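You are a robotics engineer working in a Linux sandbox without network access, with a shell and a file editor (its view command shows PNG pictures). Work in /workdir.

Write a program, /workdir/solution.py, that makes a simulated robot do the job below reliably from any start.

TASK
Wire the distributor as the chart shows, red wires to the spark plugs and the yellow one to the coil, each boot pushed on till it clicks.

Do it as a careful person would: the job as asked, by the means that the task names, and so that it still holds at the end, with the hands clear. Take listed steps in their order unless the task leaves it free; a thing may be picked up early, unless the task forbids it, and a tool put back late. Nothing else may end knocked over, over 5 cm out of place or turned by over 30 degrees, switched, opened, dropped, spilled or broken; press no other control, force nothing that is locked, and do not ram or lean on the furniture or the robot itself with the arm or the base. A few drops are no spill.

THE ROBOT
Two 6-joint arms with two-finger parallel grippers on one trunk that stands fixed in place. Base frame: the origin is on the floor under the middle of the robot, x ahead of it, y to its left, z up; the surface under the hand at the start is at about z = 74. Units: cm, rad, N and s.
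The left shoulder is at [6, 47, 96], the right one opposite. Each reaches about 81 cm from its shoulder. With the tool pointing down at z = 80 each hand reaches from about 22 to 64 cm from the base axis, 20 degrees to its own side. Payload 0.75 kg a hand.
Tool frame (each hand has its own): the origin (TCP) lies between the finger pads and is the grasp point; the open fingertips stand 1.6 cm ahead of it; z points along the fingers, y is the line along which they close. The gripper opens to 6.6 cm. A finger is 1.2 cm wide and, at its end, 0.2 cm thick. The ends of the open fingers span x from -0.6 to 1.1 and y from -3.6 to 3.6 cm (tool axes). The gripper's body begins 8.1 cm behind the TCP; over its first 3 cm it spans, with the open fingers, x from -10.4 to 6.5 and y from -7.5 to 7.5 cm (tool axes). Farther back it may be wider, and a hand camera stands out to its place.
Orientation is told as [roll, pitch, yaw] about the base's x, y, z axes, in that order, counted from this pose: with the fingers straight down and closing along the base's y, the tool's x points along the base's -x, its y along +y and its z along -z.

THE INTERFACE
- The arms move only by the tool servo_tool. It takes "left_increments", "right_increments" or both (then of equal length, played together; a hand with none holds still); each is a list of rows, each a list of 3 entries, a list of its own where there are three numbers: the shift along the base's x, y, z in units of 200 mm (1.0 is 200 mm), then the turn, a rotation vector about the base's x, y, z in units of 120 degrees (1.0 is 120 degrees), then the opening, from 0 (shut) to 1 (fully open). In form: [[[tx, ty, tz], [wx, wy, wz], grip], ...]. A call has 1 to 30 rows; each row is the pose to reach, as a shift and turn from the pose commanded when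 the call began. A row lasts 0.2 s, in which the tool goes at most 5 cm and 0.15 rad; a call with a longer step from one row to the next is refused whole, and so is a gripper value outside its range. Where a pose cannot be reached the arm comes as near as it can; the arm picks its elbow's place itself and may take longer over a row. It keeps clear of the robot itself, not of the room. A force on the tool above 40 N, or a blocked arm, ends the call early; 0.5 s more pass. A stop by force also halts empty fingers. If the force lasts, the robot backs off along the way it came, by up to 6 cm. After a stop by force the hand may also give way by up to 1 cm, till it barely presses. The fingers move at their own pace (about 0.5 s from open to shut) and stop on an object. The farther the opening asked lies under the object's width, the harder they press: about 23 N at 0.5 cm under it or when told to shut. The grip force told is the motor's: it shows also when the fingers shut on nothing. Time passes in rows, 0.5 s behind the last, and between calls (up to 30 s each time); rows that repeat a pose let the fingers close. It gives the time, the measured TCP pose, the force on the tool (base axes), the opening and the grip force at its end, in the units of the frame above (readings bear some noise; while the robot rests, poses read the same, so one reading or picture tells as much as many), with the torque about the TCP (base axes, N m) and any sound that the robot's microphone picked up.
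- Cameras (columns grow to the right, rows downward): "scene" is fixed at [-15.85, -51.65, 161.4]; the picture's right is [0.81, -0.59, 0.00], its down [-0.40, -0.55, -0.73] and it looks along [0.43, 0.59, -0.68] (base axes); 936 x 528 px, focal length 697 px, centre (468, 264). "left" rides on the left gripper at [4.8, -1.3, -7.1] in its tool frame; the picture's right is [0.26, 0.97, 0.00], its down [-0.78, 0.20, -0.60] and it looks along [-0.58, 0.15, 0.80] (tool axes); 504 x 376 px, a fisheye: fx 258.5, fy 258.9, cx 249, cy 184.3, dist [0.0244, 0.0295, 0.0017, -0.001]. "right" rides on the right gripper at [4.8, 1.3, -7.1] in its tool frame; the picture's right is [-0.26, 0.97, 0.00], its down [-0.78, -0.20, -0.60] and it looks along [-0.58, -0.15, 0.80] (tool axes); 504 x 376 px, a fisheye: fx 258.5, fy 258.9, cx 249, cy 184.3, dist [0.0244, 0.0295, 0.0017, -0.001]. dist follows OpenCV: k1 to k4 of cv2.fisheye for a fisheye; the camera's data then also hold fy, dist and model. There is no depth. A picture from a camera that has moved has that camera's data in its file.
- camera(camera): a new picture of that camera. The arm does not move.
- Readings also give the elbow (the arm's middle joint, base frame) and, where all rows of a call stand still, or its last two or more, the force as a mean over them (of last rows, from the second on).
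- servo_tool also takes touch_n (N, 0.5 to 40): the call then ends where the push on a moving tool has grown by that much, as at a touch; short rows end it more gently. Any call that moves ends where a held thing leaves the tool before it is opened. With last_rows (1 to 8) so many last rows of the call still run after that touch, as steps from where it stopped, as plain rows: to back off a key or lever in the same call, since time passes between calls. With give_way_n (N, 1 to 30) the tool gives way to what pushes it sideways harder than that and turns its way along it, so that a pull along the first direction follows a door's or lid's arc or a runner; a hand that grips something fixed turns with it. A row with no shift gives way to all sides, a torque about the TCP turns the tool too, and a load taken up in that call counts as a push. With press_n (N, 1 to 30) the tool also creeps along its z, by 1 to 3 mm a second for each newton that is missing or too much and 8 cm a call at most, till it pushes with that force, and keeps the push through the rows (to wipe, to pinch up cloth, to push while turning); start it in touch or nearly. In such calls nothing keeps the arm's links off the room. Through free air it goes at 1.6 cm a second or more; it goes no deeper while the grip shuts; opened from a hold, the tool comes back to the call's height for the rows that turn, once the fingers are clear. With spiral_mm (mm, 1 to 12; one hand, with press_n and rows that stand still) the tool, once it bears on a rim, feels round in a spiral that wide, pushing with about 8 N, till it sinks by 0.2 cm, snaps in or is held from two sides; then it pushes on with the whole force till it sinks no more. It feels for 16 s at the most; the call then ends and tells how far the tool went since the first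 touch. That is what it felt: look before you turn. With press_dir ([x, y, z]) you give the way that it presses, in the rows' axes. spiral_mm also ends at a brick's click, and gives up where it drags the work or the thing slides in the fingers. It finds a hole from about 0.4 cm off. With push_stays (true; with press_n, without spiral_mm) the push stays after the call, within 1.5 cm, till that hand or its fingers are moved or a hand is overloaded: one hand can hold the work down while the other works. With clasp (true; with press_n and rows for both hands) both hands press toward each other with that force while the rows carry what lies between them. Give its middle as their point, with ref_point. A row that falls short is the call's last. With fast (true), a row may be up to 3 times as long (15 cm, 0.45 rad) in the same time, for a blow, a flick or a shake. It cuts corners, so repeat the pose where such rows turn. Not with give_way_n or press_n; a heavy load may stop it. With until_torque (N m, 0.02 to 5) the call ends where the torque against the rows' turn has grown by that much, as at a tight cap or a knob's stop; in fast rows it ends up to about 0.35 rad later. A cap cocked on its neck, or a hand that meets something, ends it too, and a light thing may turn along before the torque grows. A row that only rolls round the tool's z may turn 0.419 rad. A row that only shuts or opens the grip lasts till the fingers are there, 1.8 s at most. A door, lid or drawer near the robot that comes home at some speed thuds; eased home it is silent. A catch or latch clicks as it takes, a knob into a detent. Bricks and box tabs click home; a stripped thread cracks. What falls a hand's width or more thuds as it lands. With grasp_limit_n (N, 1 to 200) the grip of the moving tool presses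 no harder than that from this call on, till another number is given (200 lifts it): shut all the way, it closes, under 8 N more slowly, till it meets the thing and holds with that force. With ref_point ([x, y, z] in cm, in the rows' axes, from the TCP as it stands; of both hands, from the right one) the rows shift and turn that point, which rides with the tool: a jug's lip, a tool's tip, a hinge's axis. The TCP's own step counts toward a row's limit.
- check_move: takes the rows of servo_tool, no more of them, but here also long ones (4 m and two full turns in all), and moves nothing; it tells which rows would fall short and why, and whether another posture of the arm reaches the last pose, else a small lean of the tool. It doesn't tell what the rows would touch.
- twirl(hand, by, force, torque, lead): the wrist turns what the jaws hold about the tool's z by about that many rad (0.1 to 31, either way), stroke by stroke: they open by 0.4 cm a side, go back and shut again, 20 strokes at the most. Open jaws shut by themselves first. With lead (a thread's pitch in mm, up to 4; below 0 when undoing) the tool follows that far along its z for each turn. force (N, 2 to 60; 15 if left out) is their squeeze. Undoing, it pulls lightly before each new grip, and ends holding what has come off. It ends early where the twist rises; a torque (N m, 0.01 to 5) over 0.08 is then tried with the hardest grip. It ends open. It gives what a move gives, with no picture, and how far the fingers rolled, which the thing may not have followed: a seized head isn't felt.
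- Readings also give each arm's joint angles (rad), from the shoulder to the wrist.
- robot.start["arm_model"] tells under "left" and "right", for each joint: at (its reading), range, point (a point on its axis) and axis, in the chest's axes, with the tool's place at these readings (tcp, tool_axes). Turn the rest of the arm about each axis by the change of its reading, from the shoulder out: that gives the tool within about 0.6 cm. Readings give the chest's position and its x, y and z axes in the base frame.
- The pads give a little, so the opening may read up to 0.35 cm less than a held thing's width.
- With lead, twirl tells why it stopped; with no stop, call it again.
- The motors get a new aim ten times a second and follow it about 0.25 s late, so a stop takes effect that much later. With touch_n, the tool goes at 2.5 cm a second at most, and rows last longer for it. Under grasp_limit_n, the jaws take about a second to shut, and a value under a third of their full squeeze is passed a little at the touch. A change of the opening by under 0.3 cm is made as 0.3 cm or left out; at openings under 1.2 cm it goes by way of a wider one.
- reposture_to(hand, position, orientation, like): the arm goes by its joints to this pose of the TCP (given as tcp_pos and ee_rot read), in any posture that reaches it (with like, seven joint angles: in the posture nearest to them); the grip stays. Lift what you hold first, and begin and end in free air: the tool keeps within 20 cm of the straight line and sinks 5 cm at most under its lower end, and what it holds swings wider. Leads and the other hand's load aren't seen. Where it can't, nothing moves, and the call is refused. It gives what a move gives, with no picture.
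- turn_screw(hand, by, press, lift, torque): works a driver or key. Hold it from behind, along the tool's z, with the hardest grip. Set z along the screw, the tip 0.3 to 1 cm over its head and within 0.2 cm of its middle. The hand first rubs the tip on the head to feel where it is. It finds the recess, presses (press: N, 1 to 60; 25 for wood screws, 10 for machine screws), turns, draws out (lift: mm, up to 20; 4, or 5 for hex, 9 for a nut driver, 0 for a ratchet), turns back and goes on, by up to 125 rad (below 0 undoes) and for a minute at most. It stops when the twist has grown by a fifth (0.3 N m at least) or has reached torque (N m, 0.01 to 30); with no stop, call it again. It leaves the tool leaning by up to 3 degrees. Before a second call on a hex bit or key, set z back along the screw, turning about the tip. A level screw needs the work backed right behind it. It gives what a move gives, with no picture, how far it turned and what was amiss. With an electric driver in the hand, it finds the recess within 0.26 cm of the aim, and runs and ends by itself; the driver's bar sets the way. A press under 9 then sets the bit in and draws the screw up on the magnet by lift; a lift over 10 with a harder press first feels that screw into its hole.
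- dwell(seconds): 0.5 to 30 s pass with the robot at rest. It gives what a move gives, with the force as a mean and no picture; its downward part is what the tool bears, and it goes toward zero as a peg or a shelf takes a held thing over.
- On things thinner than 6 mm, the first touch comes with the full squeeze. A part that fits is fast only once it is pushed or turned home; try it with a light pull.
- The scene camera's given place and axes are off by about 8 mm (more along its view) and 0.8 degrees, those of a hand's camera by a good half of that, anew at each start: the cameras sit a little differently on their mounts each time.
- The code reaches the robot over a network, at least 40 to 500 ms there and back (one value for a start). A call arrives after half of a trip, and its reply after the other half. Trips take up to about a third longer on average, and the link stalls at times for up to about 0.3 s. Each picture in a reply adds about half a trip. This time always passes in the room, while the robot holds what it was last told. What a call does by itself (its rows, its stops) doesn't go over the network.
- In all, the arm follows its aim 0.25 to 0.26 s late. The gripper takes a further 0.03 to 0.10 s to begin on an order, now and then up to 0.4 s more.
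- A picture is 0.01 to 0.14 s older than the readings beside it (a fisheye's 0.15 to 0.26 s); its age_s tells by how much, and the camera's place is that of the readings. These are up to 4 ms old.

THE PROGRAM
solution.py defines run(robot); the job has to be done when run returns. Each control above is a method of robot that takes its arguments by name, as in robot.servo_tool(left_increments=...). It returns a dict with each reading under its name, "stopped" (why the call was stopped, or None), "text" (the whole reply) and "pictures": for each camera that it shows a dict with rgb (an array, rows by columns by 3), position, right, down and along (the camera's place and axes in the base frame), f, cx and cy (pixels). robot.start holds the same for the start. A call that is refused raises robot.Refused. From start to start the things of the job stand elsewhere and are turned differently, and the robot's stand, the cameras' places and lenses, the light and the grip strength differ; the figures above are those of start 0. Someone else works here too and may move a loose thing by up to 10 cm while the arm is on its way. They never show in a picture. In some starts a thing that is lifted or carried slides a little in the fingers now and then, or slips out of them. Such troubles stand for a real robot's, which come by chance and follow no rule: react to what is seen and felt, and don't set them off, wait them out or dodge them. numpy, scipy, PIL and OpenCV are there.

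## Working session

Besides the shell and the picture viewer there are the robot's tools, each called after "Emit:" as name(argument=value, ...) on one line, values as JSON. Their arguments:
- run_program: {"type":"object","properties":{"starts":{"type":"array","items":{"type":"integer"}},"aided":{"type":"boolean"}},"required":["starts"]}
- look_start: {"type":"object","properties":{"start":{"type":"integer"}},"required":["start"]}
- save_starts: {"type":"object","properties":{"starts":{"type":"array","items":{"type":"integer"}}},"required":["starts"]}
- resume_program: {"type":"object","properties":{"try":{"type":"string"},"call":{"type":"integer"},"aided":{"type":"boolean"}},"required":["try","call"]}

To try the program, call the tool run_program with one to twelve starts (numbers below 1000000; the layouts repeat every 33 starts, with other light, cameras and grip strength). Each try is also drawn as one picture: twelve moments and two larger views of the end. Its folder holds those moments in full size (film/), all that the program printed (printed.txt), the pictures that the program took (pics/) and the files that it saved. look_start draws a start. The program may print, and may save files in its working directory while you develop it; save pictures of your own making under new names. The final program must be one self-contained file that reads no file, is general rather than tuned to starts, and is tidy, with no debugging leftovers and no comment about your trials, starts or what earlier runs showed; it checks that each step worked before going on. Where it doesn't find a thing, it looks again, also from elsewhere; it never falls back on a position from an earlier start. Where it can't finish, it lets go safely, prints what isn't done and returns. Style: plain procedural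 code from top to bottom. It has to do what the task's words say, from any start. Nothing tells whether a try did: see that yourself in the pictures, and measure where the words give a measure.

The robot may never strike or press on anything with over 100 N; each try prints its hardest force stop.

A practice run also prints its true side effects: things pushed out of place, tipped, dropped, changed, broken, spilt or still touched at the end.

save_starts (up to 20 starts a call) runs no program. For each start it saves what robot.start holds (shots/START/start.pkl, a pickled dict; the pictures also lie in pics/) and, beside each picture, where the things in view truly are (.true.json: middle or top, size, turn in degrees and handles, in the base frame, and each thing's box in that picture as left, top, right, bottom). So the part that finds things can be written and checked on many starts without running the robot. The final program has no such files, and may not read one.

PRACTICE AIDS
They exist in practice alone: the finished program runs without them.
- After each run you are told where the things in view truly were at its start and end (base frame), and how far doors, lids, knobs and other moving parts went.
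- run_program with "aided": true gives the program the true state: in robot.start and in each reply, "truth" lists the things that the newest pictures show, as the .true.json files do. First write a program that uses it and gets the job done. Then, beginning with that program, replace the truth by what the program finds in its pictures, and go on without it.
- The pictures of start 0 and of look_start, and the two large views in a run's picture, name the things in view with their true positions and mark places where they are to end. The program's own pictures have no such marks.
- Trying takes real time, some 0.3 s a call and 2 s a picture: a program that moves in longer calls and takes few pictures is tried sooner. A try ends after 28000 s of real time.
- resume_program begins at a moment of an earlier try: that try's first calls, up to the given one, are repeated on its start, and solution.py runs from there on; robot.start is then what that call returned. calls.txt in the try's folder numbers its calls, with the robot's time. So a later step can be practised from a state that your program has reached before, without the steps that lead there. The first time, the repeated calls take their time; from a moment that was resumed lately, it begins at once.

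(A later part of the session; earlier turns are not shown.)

```bash
cd /workdir; cat src/p5.py src/p7.py
```

```text
# ------------------------------------------------------------------ planning

EACH = np.arange(36)
SPINS = np.radians(10 * EACH)
READY_WIDTH, HOLD_WIDTH, RELEASE_WIDTH = 3.4, 1.6, 2.9
GRIP_SPOT = 1.45  # from the boot's mouth
SQUEEZES = [(0, 0), (0, -0.45), (0, 0.45), (-0.24, 0), (0.24, 0), (-0.47, 0), (0.47, 0)]  # skew and offset
STANDOFF = 6.0
GOOD_ENOUGH, OUT_OF_QUESTION = 13, 45


def backed(T, distance):
    return T @ shift([0, 0, -distance])


def strain(joints):
    """The cost of working near a joint's limit, or with the elbow or wrist nearly straight."""
    return (150 * np.maximum(0.1 - joint_room(joints), 0) + 6 * np.maximum(0.85 - joints[..., 2], 0)
            + 6 * np.maximum(0.45 - joints[..., 4], 0))


def seat_costs(job, hand, held, step):
    """The cost of seating held boots, and the joint angles, for each spin about the post."""
    post = step["post"]
    tools = post_pose(job, post) @ pose(about(2, SPINS), 0 * UP) @ invert(held)[..., None, :, :]
    joints, balls = joints_for(job, hand, shift(4 * UP) @ tools), hand_balls(hand, RELEASE_WIDTH)
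    gap = clearance(job, np.stack([tools, backed(tools, 2)]), balls, solids(job, post)).min(0)
    gap = np.minimum(gap, clearance(job, tools, hand_balls(hand, HOLD_WIDTH)[12:], solids(job, post)))
    cost = strain(joints) + strain(joints_for(job, hand, tools))
    cost += 4 * np.maximum(0.4 - clearance(job, tools, balls, cables(job, post)), 0) ** 2
    return cost + 3 * np.maximum(1.2 - gap, 0) ** 2 + 60 * np.maximum(0.25 - gap, 0), joints


def twist_costs(job, hand, step, start, end):
    """The cost of carrying a second end between joint angles: it should neither twist its cable nor cross it."""
    path = start[..., None, :] + np.linspace(0, 1, 6)[:, None] * (end - start)[..., None, :]
    across = np.unwrap(heading_of(forward(job[hand], path)[..., :3, 1])) - job["values"][3]
    hangs = job["seated"][step["other"]]
    swing = wrap(heading_of(np.subtract(POSTS[step["post"]], POSTS[step["other"]])) - hangs)
    turn, first = across[..., -1] - across[..., 0], wrap(across[..., 0] + np.pi / 2 - hangs)
    off_rear = np.maximum(np.abs(first), np.abs(first + turn - swing))
    return ((turn - 2 * swing) / 1.2) ** 2 + 10 * np.maximum(off_rear - 2.1, 0)


def raised(job, post, spin, spot, lean):
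    """A first end in the air beside the engine, leaning to the side to which its cable is to fall."""
    return engine_pose(job["values"]) @ pose(about(2, spin) @ about(1, lean), spot + np.multiply(POSTS[post], [1, 0, 1]))


def swing_costs(job, hand, step, held, start, spins):
    """The cost of raising a first end to these spins: tipped the wrong way, its cable falls round the hand."""
    boots = raised(job, step["post"], SPINS[spins], np.array([0, 30 * SIDE[hand], 16]), 0.55)
    midway = forward(job[hand], 0.55 * start + 0.45 * joints_for(job, hand, boots @ invert(held)))
    return step["hang"][spins] + 60 * np.maximum((midway[..., 2, :3] * held[..., :3, 0]).sum(-1) - 0.25, 0)


def resting_pose(boot):
    return boot_pose(*np.split((laid_down(boot)[0] if boot["lies"] else boot)["state"], 2), boot["bow"])


def ends_on(job, wire):
    return sum(post in job["seated"] for post in wire[1:3])


def misgivings(job, boot, step):
    """The cost of taking a boot for a step; it is high if it may be none, or belong to another wire."""
    middle, axis = np.split(boot["state"], 2)
    states = [ends_on(job, wire) for wire in WIRES if wire[0] == step["colour"]]
    cost = 180 * max(0.85 - boot["fit"], 0) + 12 * sum(length(middle - point) < 3 for point in job["shunned"])
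    if step["other"] not in job["seated"]:
        out = SIDE[step["side"]] * (middle[1] - job["values"][1])
        return cost + 0.1 * abs(out) + 20 * (out < 0) + (not boot["lies"]) * (100 if 1 in states else 12)
    reach = middle_of(post_pose(job, step["other"])) - middle
    cost += 10 * max(length(reach) - 29 - 1.5 * np.sqrt(boot["doubt"][2, 2]), 0)
    if 0 in states:
        cost += 100 * boot["lies"] + 3 * max(TABLE + 5 - middle[2], 0)
    return cost + 6 * (1 - unit(reach[:2]) @ unit(axis[:2]))


def hold(slant, depth, skew, aside):
    """A boot between the fingers: at a slant to them, near their tips, out of square and off centre.

    A boot that is gripped out of square slides toward its mouth, so the grip begins nearer to that.
    """
    spot = np.stack(np.broadcast_arrays(0.2, aside, depth), -1)
    return pose(about(1, slant + np.pi) @ about(0, skew), spot) @ shift(np.outer(2.3 * skew ** 2 - GRIP_SPOT, UP))


def sequel_costs(job, hand, step, helds, joints):
    """The cost of what follows each grasp: seating the boot with its cable on the right side."""
    seating, there = seat_costs(job, hand, helds[:, 0, 0], step)
    start, end = joints[..., None, :], there[:, None, None]
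    if step["other"] in job["seated"]:
        cable = twist_costs(job, hand, step, start, end)
    else:
        cable = swing_costs(job, hand, step, helds[:, :1, :, None], start, np.add.outer(EACH, EACH) % len(EACH))
    return (seating[:, None, None] + cable + 0.3 * length(end - start)).min(-1)


def plan_grasp(job, hand, boot, step):
    """The best grasp of a boot for a step: its cost, and the boot's pose in the hand before and after gripping.

    A step without a post only moves the boot away from the engine.
    """
    slants = [40, 47, 55, 63] if step["post"] else [55, 70, 85, 100]
    slant, depth = grid(np.radians(slants), [0.3, 0.7, 1.02]).T[..., None]
    skew, aside = np.transpose(SQUEEZES if boot["lies"] else SQUEEZES[:1])
    spins = pose(about(2, SPINS), 0 * UP)
    before, after = (hold(slant, depth, k * skew, k * aside)[:, :, None] @ spins for k in (1, 0))
    tools = resting_pose(boot) @ invert(before)
    sunk = shift(boot["lies"] * (job["values"][2] + BOOT_RADIUS - middle_of(resting_pose(boot))[2]) * UP)
    joints = joints_for(job, hand, backed(tools, STANDOFF))
    cost = strain(joints) + strain(joints_for(job, hand, tools)) + 0.1 * length(joints - job[hand]["joints"])
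    cost += (depth + 3 * np.abs(slant - 0.85) + 6 * np.abs(skew) + 8 * np.abs(aside))[..., None]
    if step["post"]:
        cost += sequel_costs(job, hand, step, after, joints)
    else:
        cost += 20 + 10 * max(abs(boot["state"][1] - job["values"][1]) - 25, 0) + 100 * (not boot["lies"])
    if step["other"] not in job["seated"]:
        cost += 30 * np.maximum(-before[..., 2, 0] - 0.3, 0) * (not boot["lies"])
    for failed in job["failed"]:
        alike = np.einsum("...ij,ij", tools[..., :3, :3], failed[:3, :3]) > 2.85
        cost += (length(tools[..., :3, 3] - failed[:3, 3]) < 2.5) * (2 + 6 * alike)
    fair = cost <= max(OUT_OF_QUESTION, cost.min())
    tools, cost = tools[fair], cost[fair]
    gap = clearance(job, sunk @ np.stack([tools, backed(tools, 3)]), hand_balls(hand, READY_WIDTH), solids(job)).min(0)
    cost += 2 * np.maximum(1.1 - gap, 0) + 80 * np.maximum(0.4 - gap, 0)
    way_in, arches = np.stack([tools, backed(tools, STANDOFF)]), cables(job, step["other"])
    cost += 3 * np.maximum(0.5 - clearance(job, way_in, hand_balls(hand, FULL_WIDTH), arches).min(0), 0) ** 2
    cost += 4 * np.maximum(1 - clearance(job, tools, hand_balls(hand, FULL_WIDTH)[:12], solids(job)), 0)
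    if step["other"] in job["seated"]:
        cable, body = tether(resting_pose(boot), post_pose(job, step["other"])), hand_balls(hand, FULL_WIDTH)[:12]
        apart = length(place(tools, body[:, :3])[:, :, None] - cable) - body[:, 3:]
        cost += 8 * np.maximum(0.6 - apart.min((1, 2)), 0)
    if boot["lies"]:
        tips = place(invert(boot["view"]["pose"]) @ tools, grid([-0.5, 0.2, 0.9], [-2.1, -1.6, 1.6, 2.1], [1.4]))
        pixels = project(boot["view"], tips)
        cost += 12 * sum(sample(coverage(boot["view"], colour), pixels).mean(-1) for colour in ("red", "yellow"))
    best = cost.argmin()
    k = np.argwhere(fair)[best]; "fit" in boot and note("  plan", hand, boot["state"], "cost %.1f slant %.0f depth %.1f skew %.0f aside %.1f roll %d gap %.2f" % (cost[best], np.degrees(slant[k[0], 0]), depth[k[0], 0], np.degrees(skew[k[1]]), aside[k[1]], k[2] * 10, gap[best]))  # dev
    return cost[best], before[fair][best], after[fair][best]


def hands_for(point):
    return [hand for hand in HANDS if SIDE[hand] * point[1] > -20]


def hang_costs(job, step):
    """For each spin of a first end, the cost of what follows: the wire should hang clear, and be easy to finish."""
    post, other, costs = step["post"], step["other"], []
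    across = heading_of(np.subtract(POSTS[other], POSTS[post]))
    for spin in SPINS[::2]:
        cable = dangling(post_pose(job, post) @ pose(about(2, spin), 0 * UP))
        local = place(invert(engine_pose(job["values"])), cable)
        gaps = np.minimum(prism_distance(local, solids(job, post) + cables(job)),
                          prism_distance(cable - TABLE * UP, ROBOT_STAND))
        cost = 3 * np.maximum([1, 2, 2, 2, 4] - gaps, 0).sum() + wrap(across - spin) ** 2
        if cost < OUT_OF_QUESTION:
            boot = {"state": np.r_[cable[-1], 0.87 * UP - 0.5 * level(spin)], "lies": False, "bow": -UP}
            supposed = dict(job, seated={**job["seated"], post: spin}, failed=[])
            second = dict(step, post=other, other=post)
            cost += min(plan_grasp(supposed, hand, boot, second)[0] for hand in hands_for(cable[-1]))
        costs.append(min(cost, OUT_OF_QUESTION))
    weights = np.exp(-0.5 * (wrap(SPINS[:, None] - SPINS[::2]) / 0.3) ** 2)
    return weights @ costs / weights.sum(1)


# ----------------------------------------------------------------------- job

MOST_TRIES = 18
CALIBRATION_VIEWS = np.radians([(-15, 52, -30), (-90, 58, 90), (-45, 45, 120), (-90, 45, -60), (-120, 45, 120)])


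def on_engine(job, x, y, z):
    return (engine_pose(job["values"]) @ [x, y, z, 1])[:3]


def find_engine(job):
    """Looks with the scene camera, then with the hands from high up, till the engine is found."""
    for camera, y in (("scene", 0), ("left", 12), ("right", 0), ("left", 0), ("right", 12)):
        if camera in HANDS:
            lookout = gazing(job, camera, np.array([42, y, 80]), 38, -0.5 * SIDE[camera], 0.3)
            follow(job, camera, inverse(job[camera], lookout))
        view = view_of(job, camera, job["robot"].camera(camera=camera)["pictures"][camera])
        search_engine(job, view)
        found = calibrate(job, view)
        note("engine", camera, found, job["values"][:4]); record(job, dict(view, pose=camera_pose(job, view, job["values"])))  # dev
        if camera in HANDS:
            follow(job, camera, inverse(job[camera], rest_pose(camera)))
        if found:
            return True
    return False


def calibrate_arm(job, hand):
    make_room(job, hand)
    for angles in CALIBRATION_VIEWS * [SIDE[hand], 1, SIDE[hand]]:
        T = gazing(job, hand, on_engine(job, 5, 0, 8), 26, *angles)
        gap = clearance(job, T, hand_balls(hand, FULL_WIDTH), solids(job))
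        if joint_room(joints_for(job, hand, T)) > 0 and gap > 2.5:
            travel(job, hand, T)
            look(job, hand)


def lookouts(job, step):
    """Places to look for a boot, the likeliest first, each with a heading and a pitch for the camera."""
    places = []
    if step["other"] in job["seated"]:
        for turn in job["seated"][step["other"]] + np.array([0, 0.6, -0.6, 1.2, -1.2, 2, -2, 3]):
            x, y, _ = POSTS[step["other"]] + HANG * level(turn)
            places.append((on_engine(job, x, y, 6), turn + np.pi, 0.55))
    else:
        for y in SIDE[step["side"]] * np.array([21, 35, -21, -35]):
            places.append((on_engine(job, 4, y, 0), -np.sign(y) * np.pi / 2, 0.15))
    places[:0] = [(np.r_[point[:2], TABLE + 5], 0, 0.15) for point in job["lost"]]
    return places + [(on_engine(job, x, 0, 6), 0, 0.15) for x in (-8, 8, 24)]


def choose_boot(job, steps):
    """Looks round for the boot to take next; returns the hand, the boot and the step for it, or None."""
    second = steps[0]["other"] in job["seated"]
    best, lowest = None, 25 if second else OUT_OF_QUESTION
    steps = steps if second else [*steps, dict(steps[0], post=None)]
    for tried, (target, heading, pitch) in enumerate(lookouts(job, steps[0])):
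        looker = "left" if target[1] > 3 else "right"
        for fits in free_boots(job, look_at(job, looker, target, 32, heading, pitch), steps[0]["colour"]):
            boot, supposed = settled(fits, second), dict(job, seated=dict(job["seated"]))
            doubt = misgivings(job, boot, steps[0])
            note("  option", boot["state"], "doubt %.1f" % doubt, "fit %.2f" % boot["fit"], "bow", boot["bow"], true_near(boot["state"][:3]))  # dev
            note_hang(supposed, boot, steps[0])
            if doubt < 10:
                note_hang(job, boot, steps[0])
            for hand, step in product(hands_for(boot["state"]), steps):
                if doubt < lowest:
                    cost = doubt + plan_grasp(supposed, hand, boot, step)[0] + 2 * (hand != looker)
                    if cost < lowest:
                        best, lowest = (hand, boot, step), cost
        if lowest < GOOD_ENOUGH + 16 * tried and best:
            break
    return best


def put_on(job, hand, held, step):
    """Seats a held boot, or else takes it back to where it was; then lets go."""
    origin = tool_pose(job, hand)
    seated = seat(job, hand, held, step)
    if not seated and holding(job, hand):
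        job["failed"].append(origin)
        travel(job, hand, shift(0.6 * UP) @ origin, held, step["other"])
    job["lost"] = [] if holding(job, hand) else [tool_pose(job, hand)[:3, 3]]
    let_go(job, hand)
    note("=== result", step["post"], seated, "lost" * len(job["lost"]))  # dev
    look(job, "scene")  # dev


def fit_end(job, steps):
    """One attempt to find, pick and seat a boot; returns whether a boot was found."""
    note("=== step", [step["post"] for step in steps], "call", CALLS[0])  # dev
    choice = choose_boot(job, steps)
    if choice is None:
        return False
    hand, boot, step = choice
    held = pick(job, hand, boot, step)
    if held is not None and step["post"]:
        put_on(job, hand, held, step)
    elif held is not None:
        pull_clear(job, hand)
        let_go(job, hand)
        note("=== result aside True")  # dev
        look(job, "scene")  # dev
    return True


def rehang(job, step):
    """Takes a wire's first end off again and seats it turned, so that its second end hangs within reach."""
    post, hangs = step["other"], job["seated"][step["other"]]
    note("=== step rehang", [post], "call", CALLS[0])  # dev
    bare = dict(job, seated={name: spin for name, spin in job["seated"].items() if name != post})
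    step = dict(step, post=post, other=step["post"])
    step["hang"] = hang_costs(bare, step) + 6 * np.maximum(1 - np.abs(wrap(SPINS - hangs)) / 0.6, 0)
    boot = {"state": np.r_[middle_of(post_pose(job, post)), UP], "lies": False, "bow": level(hangs + job["values"][3])}
    plans = {hand: plan_grasp(bare, hand, boot, step) for hand in hands_for(boot["state"])}
    hand = min(plans, key=lambda hand: plans[hand][0] + 8 * (hand != step["side"]))
    note("  plan", hand, "cost %.1f" % plans[hand][0])  # dev
    held = pull_off(job, hand, step, *plans[hand][1:]) if plans[hand][0] < OUT_OF_QUESTION else None
    if held is not None:
        job["failed"], job["shunned"] = [], []
        put_on(job, hand, held, step)


def boot_shows(job, view, post, colour):
    """The share of a seated boot's silhouette that has its colour, or None if it is out of sight."""
    eye = invert(post_pose(job, post)) @ view["pose"]
    points = grid([-0.55, 0, 0.55], [0.6, 1.2, 1.8, 2.4]) @ [unit(np.cross(UP, eye[:3, 3])), UP]
    pixels, offsets = project(view, place(invert(eye), points)), points - eye[:3, 3]
    own, other = (sample(coverage(view, c), pixels) for c in (colour, "yellow" if colour == "red" else "red"))
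    clear = cast(ENGINE, eye[:3, 3] + POSTS[post], unit(offsets))[0] > length(offsets) - 1
    clear &= inside(view, pixels, 8) & ((other < 0.8) | (own > 0.8))
    return np.mean(own[clear] > (0.8 if colour == "red" else 0.4)) if view["tracked"] and clear.sum() > 5 else None


def check_boots(job):
    """Looks at the engine from both sides, and forgets the boots that are off their posts."""
    views = [look_at(job, hand, on_engine(job, 5, 0, 13), 26, -0.8 * SIDE[hand], 0.75) for hand in HANDS]
    shares = {}
    for colour, *ends, _ in WIRES:
        for post in set(ends) & set(job["seated"]):
            seen = [boot_shows(job, view, post, colour) for view in views]
            shares[post] = min([share for share in seen if share is not None], default=0.85)
    note("=== check", job["pops"], {k: round(float(v), 2) for k, v in shares.items()})  # dev
    for rank, post in enumerate(sorted(shares, key=shares.get)):
        if shares[post] < (0.9 if rank < job["pops"] else 0.2):
            del job["seated"][post]
    job["pops"] = 0


def next_steps(job, wire):
    """The ways to go on with a wire: its second end, or either end first."""
    colour, tower, end, side = wire
    steps = [{"colour": colour, "post": post, "other": other, "side": side}
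             for post, other in ((tower, end), (end, tower)) if post not in job["seated"]]
    if len(steps) == 1:
        return steps
    hangs = np.array([hang_costs(job, step) for step in steps])
    return [dict(step, hang=hang) for step, hang in zip(steps, hangs - hangs.min())]


def wire_up(job):
    """Fits one end after the other, always finishing a wire before beginning the next."""
    tries, stage = dict.fromkeys(WIRES, 0), None
    while True:
        wires = [wire for wire in WIRES if ends_on(job, wire) < 2 and tries[wire] < MOST_TRIES]
        if not wires:
            return
        wire = max(wires, key=lambda wire: ends_on(job, wire))
        if stage != (wire, set(job["seated"])):
            stage, steps = (wire, set(job["seated"])), next_steps(job, wire)
            job["failed"], job["shunned"], job["lost"] = [], [], []
        found = fit_end(job, steps)
        tries[wire] += 1 if found else 3
        if job["pops"] or len(job["seated"]) == len(POSTS) or (not found and ends_on(job, wire)):
            check_boots(job)
        stuck = stage == (wire, set(job["seated"])) and (not found or len(job["failed"]) > 2)
        if stuck and ends_on(job, wire) and tries[wire] < MOST_TRIES:
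            rehang(job, steps[0])


def run(robot):
    job = new_job(robot)
    try:
        for hand in HANDS:
            follow(job, hand, inverse(job[hand], rest_pose(hand)), 1.0)
        if find_engine(job):
            for hand in HANDS:
                calibrate_arm(job, hand)
            wire_up(job)
            for hand in HANDS:
                park(job, hand)
        else:
            print("The engine was not found.")
    except robot.Refused as refusal:
        print("A move was refused:", refusal)
        for hand in HANDS:
            set_grip(job, hand, FULL_WIDTH)
    for post in POSTS:
        if post not in job["seated"]:
            print("Not done: no boot on the", post)
```

```bash
cd /workdir; cat src/p6.py; cat dev/hooks.py; cat st.sh n.sh rs.sh
```

```text
# ------------------------------------------------------------------- actions

def rest_pose(hand):
    return pose(tool_axes(0, 0.2), [33, 47 * SIDE[hand], 108])


def park(job, hand):
    if length(tool_pose(job, hand)[:3, 3] - rest_pose(hand)[:3, 3]) > 5:
        travel(job, hand, rest_pose(hand))


def make_room(job, hand):
    park(job, "left" if hand == "right" else "right")


def look_at(job, hand, target, distance, heading, pitch):
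    """Looks at a place from as near to the given direction as the arm allows."""
    turn, lean, farther = grid(np.arange(-1.5, 1.6, 0.25), np.arange(0, 1.2, 0.15), [-4, 0, 5, 10]).T
    tools = gazing(job, hand, target, distance + farther, heading + turn, lean)
    cost = strain(joints_for(job, hand, tools)) + 2 * np.abs(turn) + 3 * np.abs(lean - pitch) + 0.2 * np.abs(farther)
    cost += 5 * np.maximum(4 - clearance(job, tools, hand_balls(hand, FULL_WIDTH), solids(job) + cables(job)), 0)
    sights = target + np.linspace(0.1, 0.8, 8)[:, None] * (place(tools, job[hand]["mount"][None, :3, 3]) - target)
    cost += 2 * np.maximum(3 - prism_distance(sights - TABLE * UP, ROBOT_STAND), 0).max(-1)
    make_room(job, hand)
    if cost.min() < OUT_OF_QUESTION:
        travel(job, hand, tools[cost.argmin()])
    return look(job, hand)


def set_grip(job, hand, width):
    command(job, hand, [job[hand]["aim"]] * 2, width / FULL_WIDTH)


def holding(job, hand):
    return job[hand]["grip"] == 0 and 1.25 < job[hand]["width"] < 2.1


def let_go(job, hand):
    set_grip(job, hand, RELEASE_WIDTH)
    slide(job, hand, backed(tool_pose(job, hand), STANDOFF), 0.6)


def free_boots(job, view, colour):
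    """The boots in a view that are on no post, each as the list of what it may be."""
    eye = view["pose"][:3, 3]
    taken = np.array([post_pose(job, post)[:3, 3] + z * UP for post in job["seated"] for z in (1, 2.5, 4, 5.5)])
    taken = taken.reshape(-1, 3) - eye

    def free(boot):
        offset = boot["state"][:3] - eye
        in_line = length(np.cross(taken, unit(offset))) < 1.4
        as_far = np.abs(np.log(length(taken) / length(offset))) < (0.25 if boot["fit"] > 0.85 else 0.55)
        return not np.any(in_line & as_far)

    return [fits for fits in sightings(job, view, colour) if free(fits[0])]


def settled(fits, hanging):
    """Settles on what a blob is: whether it lies or hangs, and the side to which its cable will fall."""
    flat = min(fits, key=lambda s: laid_down(s)[1])
    lying, surprise = laid_down(flat)
    if surprise > 12 or (hanging and flat["state"][2] > TABLE + 3):
        return dict(max(fits, key=lambda s: s["fit"] + 0.3 * s["state"][5]), lies=False, bow=-UP)
    aside = np.cross(UP, lying["state"][3:])
    side = np.sign((trace_cable(lying, 12)[-1] - lying["state"][:3]) @ aside)
    return dict(flat, lies=True, bow=side * aside - 0.32 * UP)


def see_again(job, hand, boot):
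    """Looks at a boot anew; returns it (or None), and whether it is where it was."""
    view = look(job, hand)
    blobs = free_boots(job, view, boot["colour"])
    matches = [merged(s, boot) for fits in [*blobs, refits(view, boot)] for s in fits]
    if matches and min(surprise for _, surprise in matches) < 25:
        again, surprise = min(matches, key=lambda match: match[1] - 20 * match[0]["fit"])
        note("  again", again["state"], "surprise %.1f fit %.2f lying %.1f" % (surprise, again["fit"], laid_down(again)[1]), true_near(again["state"][:3]))  # dev
        if boot["lies"] == (laid_down(again)[1] < 12):
            return dict(again, bow=boot["bow"], lies=boot["lies"], fit=max(again["fit"], boot["fit"])), True
        return settled([again], False), False
    near = [fits for fits in blobs if length(fits[0]["state"][:3] - boot["state"][:3]) < 3.5]
    note("  moved?", [(s["state"], round(x)) for s, x in matches], true_near(boot["state"][:3]))  # dev
    if not near:
        return None, False
    again = settled(near[0], not boot["lies"])
    same = again["lies"] == boot["lies"] and again["state"][3:] @ boot["state"][3:] > 0.9
    return dict(again, bow=boot["bow"]) if same else again, False


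def boot_in_hand(job, hand, colour, held, known=True):
    """Measures how the boot sits between the fingers; returns that pose and how well it fits.

    A known pose is given up only for one that suits the picture clearly better.
    """
    view = look(job, hand)
    to_camera = invert(camera_mount(job, hand, job["values"]))
    tool = view["pose"] @ to_camera
    best = fit_boot(view, colour, to_camera @ held, 0.015, 0.04) if known else None
    grip, to_beat = shift((held @ [0, 0, GRIP_SPOT, 1])[:3]), max(best["fit"] + 0.2, 0.7) if best else 0
    note("  still", best and round(best["fit"], 2))  # dev
    for pivot, slip in ((0, 0), (0.35, 0), (-0.35, 0), (0, 0.9), (0, -0.9), (0.7, 0), (-0.7, 0)):
        if best and best["fit"] > 0.78:
            break
        guess = grip @ nudge([0, pivot, 0, 0, 0, 0]) @ invert(grip) @ held @ shift(slip * UP)
        boot = fit_boot(view, colour, to_camera @ guess, 0.15, 0.4)
        score = boot["fit"] - 0.3 * length(boot["state"][3:] - (tool @ held)[:3, 2]) if boot else 0
        if score > to_beat:
            best, to_beat = boot, score + 0.05
    if best is None:
        note("  held: not seen")  # dev
        return held, 0
    held = invert(tool) @ boot_pose(best["state"][:3], best["state"][3:], (tool @ held)[:3, 0])
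    note("  held mouth", held[:3, 3], "axis", held[:3, 2], "fit %.2f w %.2f" % (best["fit"], job[hand]["width"]), "world", best["state"], true_near(best["state"][:3]))  # dev
    return held, best["fit"]


def grip_boot(job, hand, colour, held):
    """Shuts the fingers; returns the boot's pose in them if they hold its thick part, else None."""
    set_grip(job, hand, 0)
    if not holding(job, hand):
        return None
    held, fit = boot_in_hand(job, hand, colour, held, known=False)
    along = (0.2 - held[0, 3]) / held[0, 2]
    return held if fit > 0 and 0.5 < along < 2.7 and (held @ [0, 0, along, 1])[2] < 1.5 else None


def note_hang(job, boot, step):
    """Notes the direction in which a second end truly hangs from its post."""
    if step["other"] in job["seated"]:
        job["seated"][step["other"]] = heading_of(invert(post_pose(job, step["other"])) @ [*boot["state"][:3], 1])


def pick(job, hand, boot, step):
    """Homes in on a boot and grips it; returns its pose in the hand, or None."""
    make_room(job, hand)
    spot, steady, closer = boot["state"][:3], False, 0
    for turn in range(10):
        if not steady or turn == 1:
            if closer:
                slide(job, hand, backed(tool_pose(job, hand), STANDOFF), 0.6)
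            note_hang(job, boot, step)
            cost, before, after = plan_grasp(job, hand, boot, step)
            closer = 0
        goal = resting_pose(boot) @ invert(before)
        off = nudge_of(invert(tool_pose(job, hand)) @ goal)
        note("  off", off)  # dev
        if cost > OUT_OF_QUESTION:
            break
        if closer and length(off[:3]) < 0.15 and length(off[3:] / [0.35, 0.3, 0.15]) < 0.7 + 0.3 * closer:
            held = grip_boot(job, hand, boot["colour"], after)
            if held is not None:
                return held
            break
        if turn and length(off[:3]) < 0.35 and length(off[3:5]) < 2.5 and off[5] < STANDOFF + 3:
            if not closer:
                set_grip(job, hand, READY_WIDTH)
            closer += 1
            arrived = slide(job, hand, goal, 0.5)
        else:
            closer, arrived = 0, travel(job, hand, backed(goal, STANDOFF))
        again, steady = see_again(job, hand, boot)
        if not closer and (again is None or misgivings(job, again, step) > 50):
            job["shunned"].append(spot)
            break
        if not arrived:
            break
        boot, steady = again or boot, steady or again is None
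    job["failed"].append(goal)
    if closer:
        let_go(job, hand)
    return None


def pull_off(job, hand, step, before, after):
    """Grips the boot on a step's post and pulls it off; returns its pose in the hand, or None."""
    def grasp(distance):
        return backed(post_pose(job, post) @ pose(about(2, job["seated"][post]), 0 * UP) @ invert(before), distance)

    post = step["post"]
    make_room(job, hand)
    job["failed"].append(grasp(0))
    if not travel(job, hand, grasp(STANDOFF)):
        return None
    set_grip(job, hand, READY_WIDTH)
    arrived = all(look(job, hand) and slide(job, hand, grasp(distance), 0.5) for distance in (STANDOFF, 3, 0, 0))
    held = grip_boot(job, hand, step["colour"], after) if arrived else None
    if held is not None:
        slide(job, hand, shift(5 * UP) @ tool_pose(job, hand), 0.3)
        if job["pops"]:
            job["pops"] -= 1
            del job["seated"][post]
            held = boot_in_hand(job, hand, step["colour"], held, known=False)[0]
            if holding(job, hand):
                return held
    let_go(job, hand)
    return None


def pull_clear(job, hand):
    """Lays a boot that was just gripped down again, a little farther from the engine."""
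    here = tool_pose(job, hand)
    out = 4 * np.sign(here[1, 3] - job["values"][1])
    for y, z in ((0.3 * out, 1.5), (out, 1.5), (out, 0.1)):
        slide(job, hand, shift([0, y, z]) @ here, 0.5)


def push_home(job, hand):
    """Pushes straight down in steps of some newtons, and eases off; returns whether it clicked."""
    arm = job[hand]
    here = tool_pose(job, hand)[:3, 3]  # dev
    step = -3 * levers(arm, arm["joints"], 0) / STIFFNESS
    for _ in range(10):
        reply = command(job, hand, [arm["aim"] + step])
        clicked = "snap" in reply["text"] or "click" in reply["text"]
        note("   push", tool_pose(job, hand)[:3, 3] - here, reply[hand + "_contact_force"], true_near(here))  # dev
        if clicked or not reply["played"] or reply[hand + "_contact_force"][2] > 31:
            break
    command(job, hand, np.linspace(arm["aim"], arm["joints"] - slack(arm, arm["joints"]).mean(0), 5)[1:])
    return clicked


def stand_upright(job, hand, held, step, spin):
    """Raises a first end beside the engine, and leans it to the side to which its cable is to swing."""
    x, y, z, lean = grid([0, 6, -5], SIDE[hand] * np.array([30, 36, 23, 16]), [16, 22, 12], [0.55, 0.3]).T
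    boots = raised(job, step["post"], spin, np.c_[x, y, z], lean)
    tools = boots @ invert(held)
    cost = strain(joints_for(job, hand, tools)) + snag(job, boots) - 10 * lean
    cost += 0.05 * np.abs(x) + 0.3 * np.abs(np.abs(y) - 32) + 0.1 * np.abs(z - 16)
    cost += 3 * np.maximum(3 - clearance(job, tools, hand_balls(hand, HOLD_WIDTH), solids(job) + cables(job)), 0)
    k = cost.argmin(); note("  upright", x[k], y[k], z[k], lean[k], "cost %.1f snag %.1f" % (cost[k], snag(job, boots)[k]))  # dev
    if travel(job, hand, tools[cost.argmin()], held):
        listen(job, job["robot"].dwell(seconds=1.5))


def seat(job, hand, held, step):
    """Carries a held boot to its post and pushes it on; returns whether it clicked."""
    post, anchored, origin = step["post"], step["other"] in job["seated"], job[hand]["joints"]
    planned, spin, pushes, height, bias = None, None, 0, np.inf, np.zeros(3)

    def over(height):
        return post_pose(job, post) @ pose(about(2, spin), bias + height * UP) @ invert(held)

    def on_post(held):
        return shift(-bias) @ invert(post_pose(job, post)) @ tool_pose(job, hand) @ held

    for _ in range(24):
        if planned is None or (height > 2.1 and length(nudge_of(invert(planned) @ held) * [3, 3, 0, 1, 1, 1]) > 0.7):
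            cost, joints = seat_costs(job, hand, held, step)
            cost += (twist_costs(job, hand, step, origin, joints) if anchored
                     else swing_costs(job, hand, step, held, origin, EACH))
            cost += 0.3 * length(joints - job[hand]["joints"])
            note("  seat", post, "spin %.0f cost %.1f" % (np.degrees(SPINS[cost.argmin()]), cost.min()), joints[cost.argmin()], "cable %.1f" % (twist_costs(job, hand, step, origin, joints) if anchored else swing_costs(job, hand, step, held, origin, EACH))[cost.argmin()])  # dev
            if cost.min() > OUT_OF_QUESTION:
                return False
            if spin is None and not anchored:
                stand_upright(job, hand, held, step, SPINS[cost.argmin()])
                look(job, "scene")  # dev
            spin, planned, height = SPINS[cost.argmin()], held, 4.2
            if holding(job, hand) and not travel(job, hand, over(height), held, step["other"]):
                if length(tool_pose(job, hand)[:3, 3] - over(height)[:3, 3]) > 3:
                    return False
        if not holding(job, hand) or job["pops"]:
            return False
        seen, fit = boot_in_hand(job, hand, step["colour"], held)
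        if fit > 0.5:
            held = seen
        boot = on_post(held)
        aside, height, lean = length(boot[:2, 3]), boot[2, 3], length(boot[:2, 2])
        note("  over", boot[:3, 3], "lean", boot[:2, 2])  # dev
        if aside > 4:
            planned = None
            continue
        if height < 1.7 and aside < 0.25 and lean < 0.25:
            slide(job, hand, over(0.4), 0.3)
            if push_home(job, hand):
                job["seated"][post] = spin
                boot_in_hand(job, hand, step["colour"], held)  # dev
                return True
            pushes, planned = pushes + 1, None
            seen, fit = boot_in_hand(job, hand, step["colour"], held)
            mouth = on_post(seen)[:3, 3]
            if fit > 0.6 and mouth[2] < 1.1 and length(mouth[:2]) < 0.5:
                bias = bias + 0.7 * mouth * [1, 1, 0]
            note("  stuck", mouth, "bias", bias)  # dev
            goal = shift(3.2 * UP) @ tool_pose(job, hand)
        elif height < 2.0:
            goal = shift((2.6 - height) * UP) @ tool_pose(job, hand)
        elif aside > 0.7 or lean > 0.17:
            goal = over(3.4)
        else:
            goal = over(1.2 if height < 3 and aside < 0.2 else 2.5)
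        height += goal[2, 3] - tool_pose(job, hand)[2, 3]
        slide(job, hand, goal, 0.4)
        if pushes == 3:
            break
    return False
import pickle,time
np.set_printoptions(precision=2,suppress=True,linewidth=190)
LOG=[]; TRUTH=[None]
NOTES=open('notes.txt','w',buffering=1)
def note(*a): print(*a,file=NOTES)
def record(job,view):
    LOG.append({k:x for k,x in view.items() if k not in('smooth','look','red','yellow','rgb','fingers')}|{'png':cv2.imencode('.png',view['rgb'])[1],'truth':TRUTH[0],'values':job['values'].copy(),'doubt':job['doubt'].astype(np.float32),'seated':dict(job['seated']),'width':{h:job[h]['width'] for h in HANDS},'call':CALLS[0],'aim':{h:job[h]['aim'] for h in HANDS},'mount':{h:job[h]['mount'] for h in HANDS},'shoulder':{h:job[h]['shoulder'] for h in HANDS}})
CALLS=[0]
class Spy:
    def __init__(s,rb): s.rb=rb; s.start=rb.start; s.Refused=rb.Refused; TRUTH[0]=rb.start.get('truth')
    def __getattr__(s,n):
        def f(**k):
            r=getattr(s.rb,n)(**k); CALLS[0]+=1
            if 'truth' in r: TRUTH[0]=r['truth']
            if r.get('stopped') or 'heard' in r.get('text','') or 'reach' in r.get('text',''): note('   TEXT',CALLS[0],' | '.join(l for l in r['text'].splitlines() if not l.startswith(('left_','right_','chest','t:'))))
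            return r
        return f
def wrapped(fn):
    def run(robot):
        t=time.process_time()
        try: fn(Spy(robot))
        finally:
            pickle.dump(LOG,open('log.pkl','wb')); note('cpu',time.process_time()-t,'calls',CALLS[0])
    return run
if 'run' in globals(): run=wrapped(run)
def true_near(p):
    T=TRUTH[0]
    if not T: return ''
    B=[t for t in (T['things'] if isinstance(T,dict) else T) if 'boot' in t['name'] and 'booster' not in t['name']]
    if not B: return ''
    t=min(B,key=lambda t:length(np.array(t['centre'])-p)); return 'TRUE %s y%d t%d'%(t['centre'],t['yaw'],t['tilt'])
#!/bin/bash
# st.sh RUN : one line a start: steps tried and their results
for d in $(ls -d runs/$1_start* | sort -t t -k3 -n); do
python - "$d" <<'PY'
import sys,re
d=sys.argv[1]; out=[]; L=open(d+'/notes.txt').read().splitlines()
sh=lambda p:p.replace('centre tower','C').replace('tower ','T').replace('plug ','P').replace('coil','K')
steps=[i for i,l in enumerate(L) if l.startswith('=== step')]+[len(L)]
for a,b in zip(steps,steps[1:]):
    T='\n'.join(L[a:b]); m=re.search(r'=== result (.*) (True|False) ?(lost)?',T)
    s=sh(m[1])+('' if m[2]=='True' else '!'+(m[3] or '')) if m else '('+sh(re.search(r"'(.*?)'",L[a])[1])+('?' if '  off' not in T else '-')+')'
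    s=('re'+s if 'rehang' in L[a] else s)
    x=''.join(c*T.count(k) for c,k in (('F','force on the tool passed'),('p','heard: pop'),('s','  stuck'),('t','thud'),('R','out of reach')))
    n=T.count('  over ')
    if x or n>5 or not m or m[2]!='True': s+='[%s%s@%d]'%(x,n if n>5 else '',a+1)
    out.append(s)
print(d.split('start')[1],' '.join(out),'|',L[-1].split()[-1])
PY
done
#!/bin/bash
# n.sh run from to [more excluded]
sed -n "$2,$3p" runs/$1/notes.txt | grep -Ev "miss|track|cmd.*None $|trace|route|  off |doubt [0-9][0-9][0-9]|plan.*cost [0-9][0-9][0-9]|  still|TEXT.*snap${4:+|$4}" | sed 's/  */ /g; s/\[ /[/g; s/ \]/]/g; s/[a-z]* joints allow[^|]*|//; s/stops so far[^|]*|//; s/ (the readings.*//; s/bow \[[^]]*\]//; s/ aside 0.0//; s/ skew 0//; s/array//g' | uniq | cut -c1-${W:-170}
#!/bin/bash
# rs.sh run call code [extra files]
python -c "import json,sys; json.dump([sys.argv[1],int(sys.argv[2]),sys.argv[3]],open('/workdir/resume.json','w'))" "$1" "$2" "$3"
shift 3; python build.py dev dev/resume.py "$@"
```

```bash
cd /workdir; W=190 ./n.sh 026_start27 320 770 "push " | head -190
```

```text
 held mouth [1.26 0.14 1.67] axis [-0.81 -0.01 -0.59] fit 0.97 w 1.69 world [47.41 -1.91 85.44 0.01 -0. 1.] TRUE [47.7, -1.9, 85.5] y175 t2
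=== result plug 4 True 
=== step ['tower 4'] call 132
=== check 0 {'plug 3': 1.0, 'tower 3': 1.0, 'plug 4': 1.0}
=== step rehang ['plug 4'] call 168
 plan right cost 9.4
 held mouth [1. 0.13 2.04] axis [-0.63 -0. -0.78] fit 0.99 w 1.61 world [47.39 -1.93 85.44 -0.01 -0.01 1.] TRUE [47.7, -2.0, 85.5] y175 t2
 TEXT 181  heard: pop
 held mouth [0.97 0.14 2.09] axis [-0.6 -0. -0.8] fit 0.95 w 1.61 world [47.35 -1.86 90.24 -0.01 -0.04 1.] TRUE [47.7, -1.9, 90.3] y178 t1
 seat plug 4 spin 190 cost 8.0 [0.64 0.78 1.05 0.67 1.05 -1.33] cable 6.4
 upright 0.0 -30.0 16.0 0.55 cost -4.9 snag 0.0
 held mouth [0.96 0.12 2.12] axis [-0.6 0. -0.8] fit 0.98 w 1.61 world [47.67 -2. 89.53 -0.02 -0. 1.] TRUE [48.0, -2.1, 89.6] y-152 t2
 over [0.13 -0.05 4.2] lean [-0.01 -0.]
 held mouth [0.95 0.12 2.13] axis [-0.6 0. -0.8] fit 0.98 w 1.61 world [47.54 -1.96 87.71 -0. -0. 1.] TRUE [47.9, -2.0, 87.8] y-152 t2
 over [-0.02 0. 2.4] lean [-0. -0.]
 held mouth [0.95 0.12 2.13] axis [-0.6 0. -0.8] fit 0.94 w 1.61 world [47.52 -1.93 86.59 -0. -0. 1.] TRUE [47.8, -2.0, 86.7] y-152 t2
 over [-0.05 0.02 1.29] lean [-0. -0.01]
 cmd right 1 t 503.2 F [-5.7, -6.3, 15.1] w 1.61 None snap
 held mouth [0.96 0.14 2.12] axis [-0.6 -0.01 -0.8] fit 0.80 w 1.59 world [47.4 -1.87 85.39 0.02 0.01 1.] TRUE [47.7, -1.9, 85.5] y-152 t3
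=== result plug 4 True 
=== step ['tower 4'] call 201
 option [24.26 -6.66 77.69 0.33 0.08 0.94] doubt 3.9 fit 0.99  TRUE [24.5, -6.8, 78.1] y-2 t26
 plan left [24.26 -6.66 77.69 0.33 0.08 0.94] cost 86.0 slant 40 depth 1.0 roll 80 gap -0.32
 plan right [24.26 -6.66 77.69 0.33 0.08 0.94] cost 3.3 slant 40 depth 0.3 roll 270 gap 1.55
 again [24.12 -6.67 78.06 0.42 0.11 0.89] surprise 0.9 fit 0.97 lying 346.9 TRUE [24.5, -6.8, 78.1] y-2 t26
 plan right [24.12 -6.67 78.06 0.42 0.11 0.89] cost 3.0 slant 40 depth 0.3 roll 270 gap 1.51
 again [24.12 -6.75 78.06 0.42 0.1 0.89] surprise 0.2 fit 0.90 lying 397.5 TRUE [24.5, -6.8, 78.1] y-2 t26
 held mouth [1.04 0.12 1.29] axis [-0.62 0. -0.78] fit 0.94 w 1.59 world [24.17 -6.71 78.04 0.43 0.08 0.9] TRUE [24.5, -6.8, 78.1] y-3 t25
 seat tower 4 spin 310 cost 2.2 [1.1 0.68 1.22 -0.38 0.63 0.68] cable 0.7
 held mouth [1.07 0.11 1.28] axis [-0.62 0. -0.78] fit 0.97 w 1.59 world [39.01 7.42 91.1 0. 0. 1.] TRUE [39.3, 7.4, 91.1] y-66 t2
 over [0.05 -0.03 4.34] lean [0. -0.]
 held mouth [1.07 0.12 1.27] axis [-0.62 0. -0.78] fit 0.94 w 1.59 world [38.94 7.54 89.2 0.01 0. 1.] TRUE [39.2, 7.5, 89.2] y-65 t2
 over [-0.04 0.08 2.5] lean [0.01 0.]
 held mouth [1.08 0.12 1.26] axis [-0.62 0. -0.78] fit 0.94 w 1.59 world [38.92 7.49 87.91 -0.01 0.01 1.] TRUE [39.2, 7.5, 87.9] y-66 t1
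 over [0. 0.01 1.18] lean [-0.01 0.]
 cmd right 1 t 555.0 F [-1.5, -0.2, 16.9] w 1.56 None snap
 held mouth [1.08 0.12 1.25] axis [-0.63 0.01 -0.78] fit 0.87 w 1.56 world [38.85 7.48 86.92 -0.01 0.01 1.] TRUE [39.1, 7.5, 86.9] y-68 t3
=== result tower 4 True 
=== step ['centre tower', 'coil'] call 227
 option [69.46 -15.54 74.62 -0.94 -0.33 0.07] doubt 2.6 fit 0.97  TRUE [69.8, -15.6, 74.9] y-70 t90
 plan right [69.46 -15.54 74.62 -0.94 -0.33 0.07] cost 37.7 slant 47 depth 1.0 roll 70 gap 0.39
 plan right [69.46 -15.54 74.62 -0.94 -0.33 0.07] cost 25.1 slant 47 depth 1.0 roll 70 gap 0.39
 option [41.54 -25.92 75.41 0.88 0.36 -0.31] doubt 3.6 fit 0.97  TRUE [41.9, -26.0, 74.9] y-70 t90
 plan right [41.54 -25.92 75.41 0.88 0.36 -0.31] cost 13.0 slant 55 depth 1.0 roll 290 gap 0.41
 plan right [41.54 -25.92 75.41 0.88 0.36 -0.31] cost 19.4 slant 63 depth 1.0 roll 290 gap 0.44
 plan right [41.54 -25.92 75.41 0.88 0.36 -0.31] cost 13.0 slant 55 depth 1.0 roll 290 gap 0.41
 again [41.54 -25.88 74.94 0.9 0.33 -0.05] surprise 2.0 fit 0.95 lying 0.2 TRUE [41.9, -26.0, 74.9] y-70 t90
 plan right [41.54 -25.88 74.94 0.9 0.33 -0.05] cost 13.0 slant 55 depth 1.0 roll 290 gap 0.41
 again [41.5 -25.94 74.87 0.93 0.34 -0.01] surprise 0.5 fit 0.94 lying 0.0 TRUE [41.9, -26.0, 74.9] y-70 t90
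 held mouth [1.35 0.14 1.72] axis [-0.81 -0.01 -0.59] fit 0.97 w 1.69 world [41.49 -25.81 74.94 0.94 0.33 0.01] TRUE [41.8, -25.8, 75.0] y-70 t90
 seat centre tower spin 290 cost 11.4 [1.33 1.03 0.62 -0.92 1.32 1.5] cable 6.5
 upright 0.0 -30.0 16.0 0.55 cost -4.9 snag 0.0
 held mouth [0.91 0.11 1.28] axis [-0.87 0.01 -0.5] fit 0.57 w 1.69 world [36.52 10.08 93.11 0.11 0.03 0.99] TRUE [36.7, 10.1, 92.5] y-87 t1
 over [-0. -0.01 5.2] lean [0.11 0.03]
 seat centre tower spin 290 cost 24.7 [1.35 1.01 0.74 -1.06 1.27 1.65] cable 6.5
 held mouth [1.11 0.19 1.41] axis [-0.96 -0.07 -0.29] fit 0.73 w 1.69 world [36.82 9.93 91.73 0.23 -0.09 0.97] TRUE [36.6, 10.0, 91.5] y-87 t5
 over [-0.01 0.12 3.89] lean [0.23 -0.09]
 seat centre tower spin 330 cost 41.9 [1.24 0.66 1.59 -2.05 0.6 2.28] cable 38.8
 held mouth [1.12 0.2 1.42] axis [-0.96 -0.07 -0.29] fit 0.60 w 1.69 world [36.6 9.97 92.4 -0. 0. 1.] TRUE [36.5, 9.7, 92.0] y-46 t18
 over [0.19 -0.1 4.45] lean [-0. -0.]
 held mouth [1.13 0.19 1.43] axis [-0.96 -0.07 -0.29] fit 0.64 w 1.69 world [36.28 10.24 90.84 -0.01 0. 1.] TRUE [36.2, 10.0, 90.4] y-46 t19
 over [-0.12 0.22 2.9] lean [-0.01 -0.]
 held mouth [1.14 0.19 1.45] axis [-0.95 -0.07 -0.29] fit 0.59 w 1.69 world [36.3 10.24 90.62 -0.01 -0. 1.] TRUE [36.2, 10.0, 90.2] y-46 t19
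 over [-0.11 0.2 2.74] lean [-0.01 -0.01]
 held mouth [1.16 0.18 1.46] axis [-0.96 -0.07 -0.29] fit 0.58 w 1.69 world [36.35 10.11 90.34 0. 0.01 1.] TRUE [36.2, 9.8, 90.0] y-46 t18
 over [-0.11 0.09 2.44] lean [0. 0.]
 held mouth [1.17 0.17 1.47] axis [-0.96 -0.07 -0.29] fit 0.55 w 1.69 world [36.37 10.24 90.26 -0.01 -0.01 1.] TRUE [36.2, 9.9, 89.9] y-46 t19
 over [-0.06 0.2 2.35] lean [-0.01 -0.01]
 held mouth [1.18 0.16 1.48] axis [-0.96 -0.06 -0.29] fit 0.64 w 1.69 world [36.35 9.99 90.41 0. -0. 1.] TRUE [36.2, 9.7, 90.1] y-46 t18
 over [-0.06 -0.05 2.48] lean [0. -0.]
 held mouth [1.18 0.16 1.48] axis [-0.96 -0.06 -0.29] fit 0.57 w 1.69 world [36.33 10.23 90.21 -0.02 -0.01 1.] TRUE [36.1, 9.9, 89.9] y-46 t19
 over [-0.03 0.2 2.29] lean [-0.02 -0.02]
 held mouth [1.18 0.16 1.48] axis [-0.96 -0.06 -0.29] fit 0.59 w 1.66 world [36.29 10.17 90.08 0.01 0. 1.] TRUE [36.1, 9.9, 89.7] y-46 t18
 over [-0.14 0.15 2.18] lean [0.01 0.]
 held mouth [1.18 0.16 1.48] axis [-0.96 -0.06 -0.29] fit 0.60 w 1.66 world [36.42 10.01 90.24 0. 0. 1.] TRUE [36.3, 9.7, 89.9] y-46 t18
 over [0. -0.04 2.32] lean [0. 0.]
 held mouth [1.18 0.17 1.48] axis [-0.96 -0.06 -0.29] fit 0.58 w 1.66 world [36.34 10.26 89.83 -0.02 -0. 1.] TRUE [36.2, 10.0, 89.5] y-46 t18
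 over [-0.04 0.24 1.94] lean [-0.02 -0.01]
 held mouth [1.18 0.16 1.48] axis [-0.96 -0.06 -0.29] fit 0.57 w 1.66 world [36.3 10.16 89.92 -0. 0. 1.] TRUE [36.1, 9.9, 89.6] y-46 t17
 over [-0.13 0.15 2.] lean [-0. 0.]
 held mouth [1.18 0.16 1.48] axis [-0.96 -0.06 -0.29] fit 0.58 w 1.66 world [36.32 10.18 89.75 -0.01 -0.01 1.] TRUE [36.1, 9.9, 89.4] y-46 t18
 over [-0.08 0.13 1.85] lean [-0.01 -0.01]
 held mouth [1.17 0.16 1.48] axis [-0.96 -0.06 -0.29] fit 0.60 w 1.66 world [36.31 9.97 89.9 -0. 0. 1.] TRUE [36.1, 9.7, 89.6] y-46 t17
 over [-0.14 -0.1 1.97] lean [-0. -0.]
 held mouth [1.18 0.16 1.49] axis [-0.95 -0.06 -0.29] fit 0.57 w 1.66 world [36.37 9.83 90.13 -0. 0. 1.] TRUE [36.2, 9.6, 89.8] y-46 t17
 over [-0.06 -0.21 2.21] lean [-0. 0.]
 held mouth [1.17 0.16 1.49] axis [-0.95 -0.06 -0.29] fit 0.61 w 1.66 world [36.48 9.96 90.25 0. 0.01 1.] TRUE [36.3, 9.7, 89.9] y-46 t17
 over [0.05 -0.13 2.32] lean [0. 0.01]
 held mouth [1.17 0.15 1.49] axis [-0.95 -0.05 -0.29] fit 0.60 w 1.66 world [36.37 10.27 89.81 -0.01 -0.01 1.] TRUE [36.2, 10.0, 89.5] y-46 t18
 over [-0.02 0.23 1.93] lean [-0.01 -0.01]
 held mouth [1.17 0.16 1.49] axis [-0.95 -0.06 -0.29] fit 0.56 w 1.66 world [36.33 10.15 89.89 -0. 0. 1.] TRUE [36.2, 9.9, 89.6] y-46 t17
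 over [-0.1 0.12 2.] lean [-0. -0.]
 held mouth [1.17 0.16 1.49] axis [-0.95 -0.06 -0.29] fit 0.58 w 1.66 world [36.42 10.04 90.12 0.01 0.01 1.] TRUE [36.3, 9.8, 89.8] y-46 t17
 over [-0.06 0.01 2.23] lean [0.01 0.]
 held mouth [1.16 0.16 1.49] axis [-0.95 -0.06 -0.29] fit 0.55 w 1.66 world [36.37 10.21 89.81 -0.01 -0.01 1.] TRUE [36.2, 9.9, 89.5] y-46 t18
 over [-0.04 0.18 1.87] lean [-0.01 -0.01]
 held mouth [1.17 0.16 1.49] axis [-0.95 -0.06 -0.29] fit 0.58 w 1.66 world [36.4 10.05 90.07 -0.01 0. 1.] TRUE [36.2, 9.8, 89.7] y-46 t17
 over [-0.01 -0.01 2.17] lean [-0.01 -0.]
 held mouth [1.16 0.16 1.49] axis [-0.95 -0.06 -0.29] fit 0.59 w 1.66 world [36.4 10.24 89.82 -0.01 -0.01 1.] TRUE [36.2, 10.0, 89.5] y-46 t18
 over [-0. 0.22 1.92] lean [-0.01 -0.01]
 held mouth [1.17 0.16 1.49] axis [-0.95 -0.06 -0.29] fit 0.56 w 1.66 world [36.38 10.08 89.91 -0. -0. 1.] TRUE [36.2, 9.8, 89.6] y-46 t17
 over [-0.03 0.08 2.01] lean [0. -0.]
=== result centre tower False 
=== step ['centre tower', 'coil'] call 299
 TEXT 300  heard: thud
```

```bash
cd /workdir/dev; python pics.py 026_start27 232 256 4 >/dev/null; cat pics.py
```

```text
# pics.py run from to [cols] : montage of logged pictures between two calls
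from lib import *
L=loadlog(sys.argv[1]); a,b=int(sys.argv[2]),int(sys.argv[3]); cols=int(sys.argv[4]) if len(sys.argv)>4 else 3
E=[e for e in L if a<=e['call']<=b]
if len(sys.argv)>5: E=[e for e in E if e['camera'] in sys.argv[5]]
ims=[]
for e in E:
    im=cv2.imdecode(e['png'],1)[:,:,::-1].copy()
    if e['camera']=='scene':
        u=project(e,place(invert(e['pose'])@engine_pose(e['values']),np.array([[4,0,10.]])))[0].astype(int)
        x=int(np.clip(u[0]-252,0,936-504)); y=int(np.clip(u[1]-188,0,528-376)); im=im[y:y+376,x:x+504].copy()
    cv2.putText(im,'%d %s'%(e['call'],e['camera']),(5,370),0,.6,(0,255,255),2); ims.append(im)
    if 'joints' in e: print(e['call'],e['camera'],e['pose'][:3,3],e['joints'],e.get('tracked'))
while len(ims)%cols: ims.append(0*ims[0])
im=np.vstack([np.hstack(ims[k:k+cols]) for k in range(0,len(ims),cols)])
s=min(1,1500/im.shape[1]); cv2.imwrite('/workdir/tmp_f.png',cv2.resize(im,None,fx=s,fy=s,interpolation=cv2.INTER_AREA))
```

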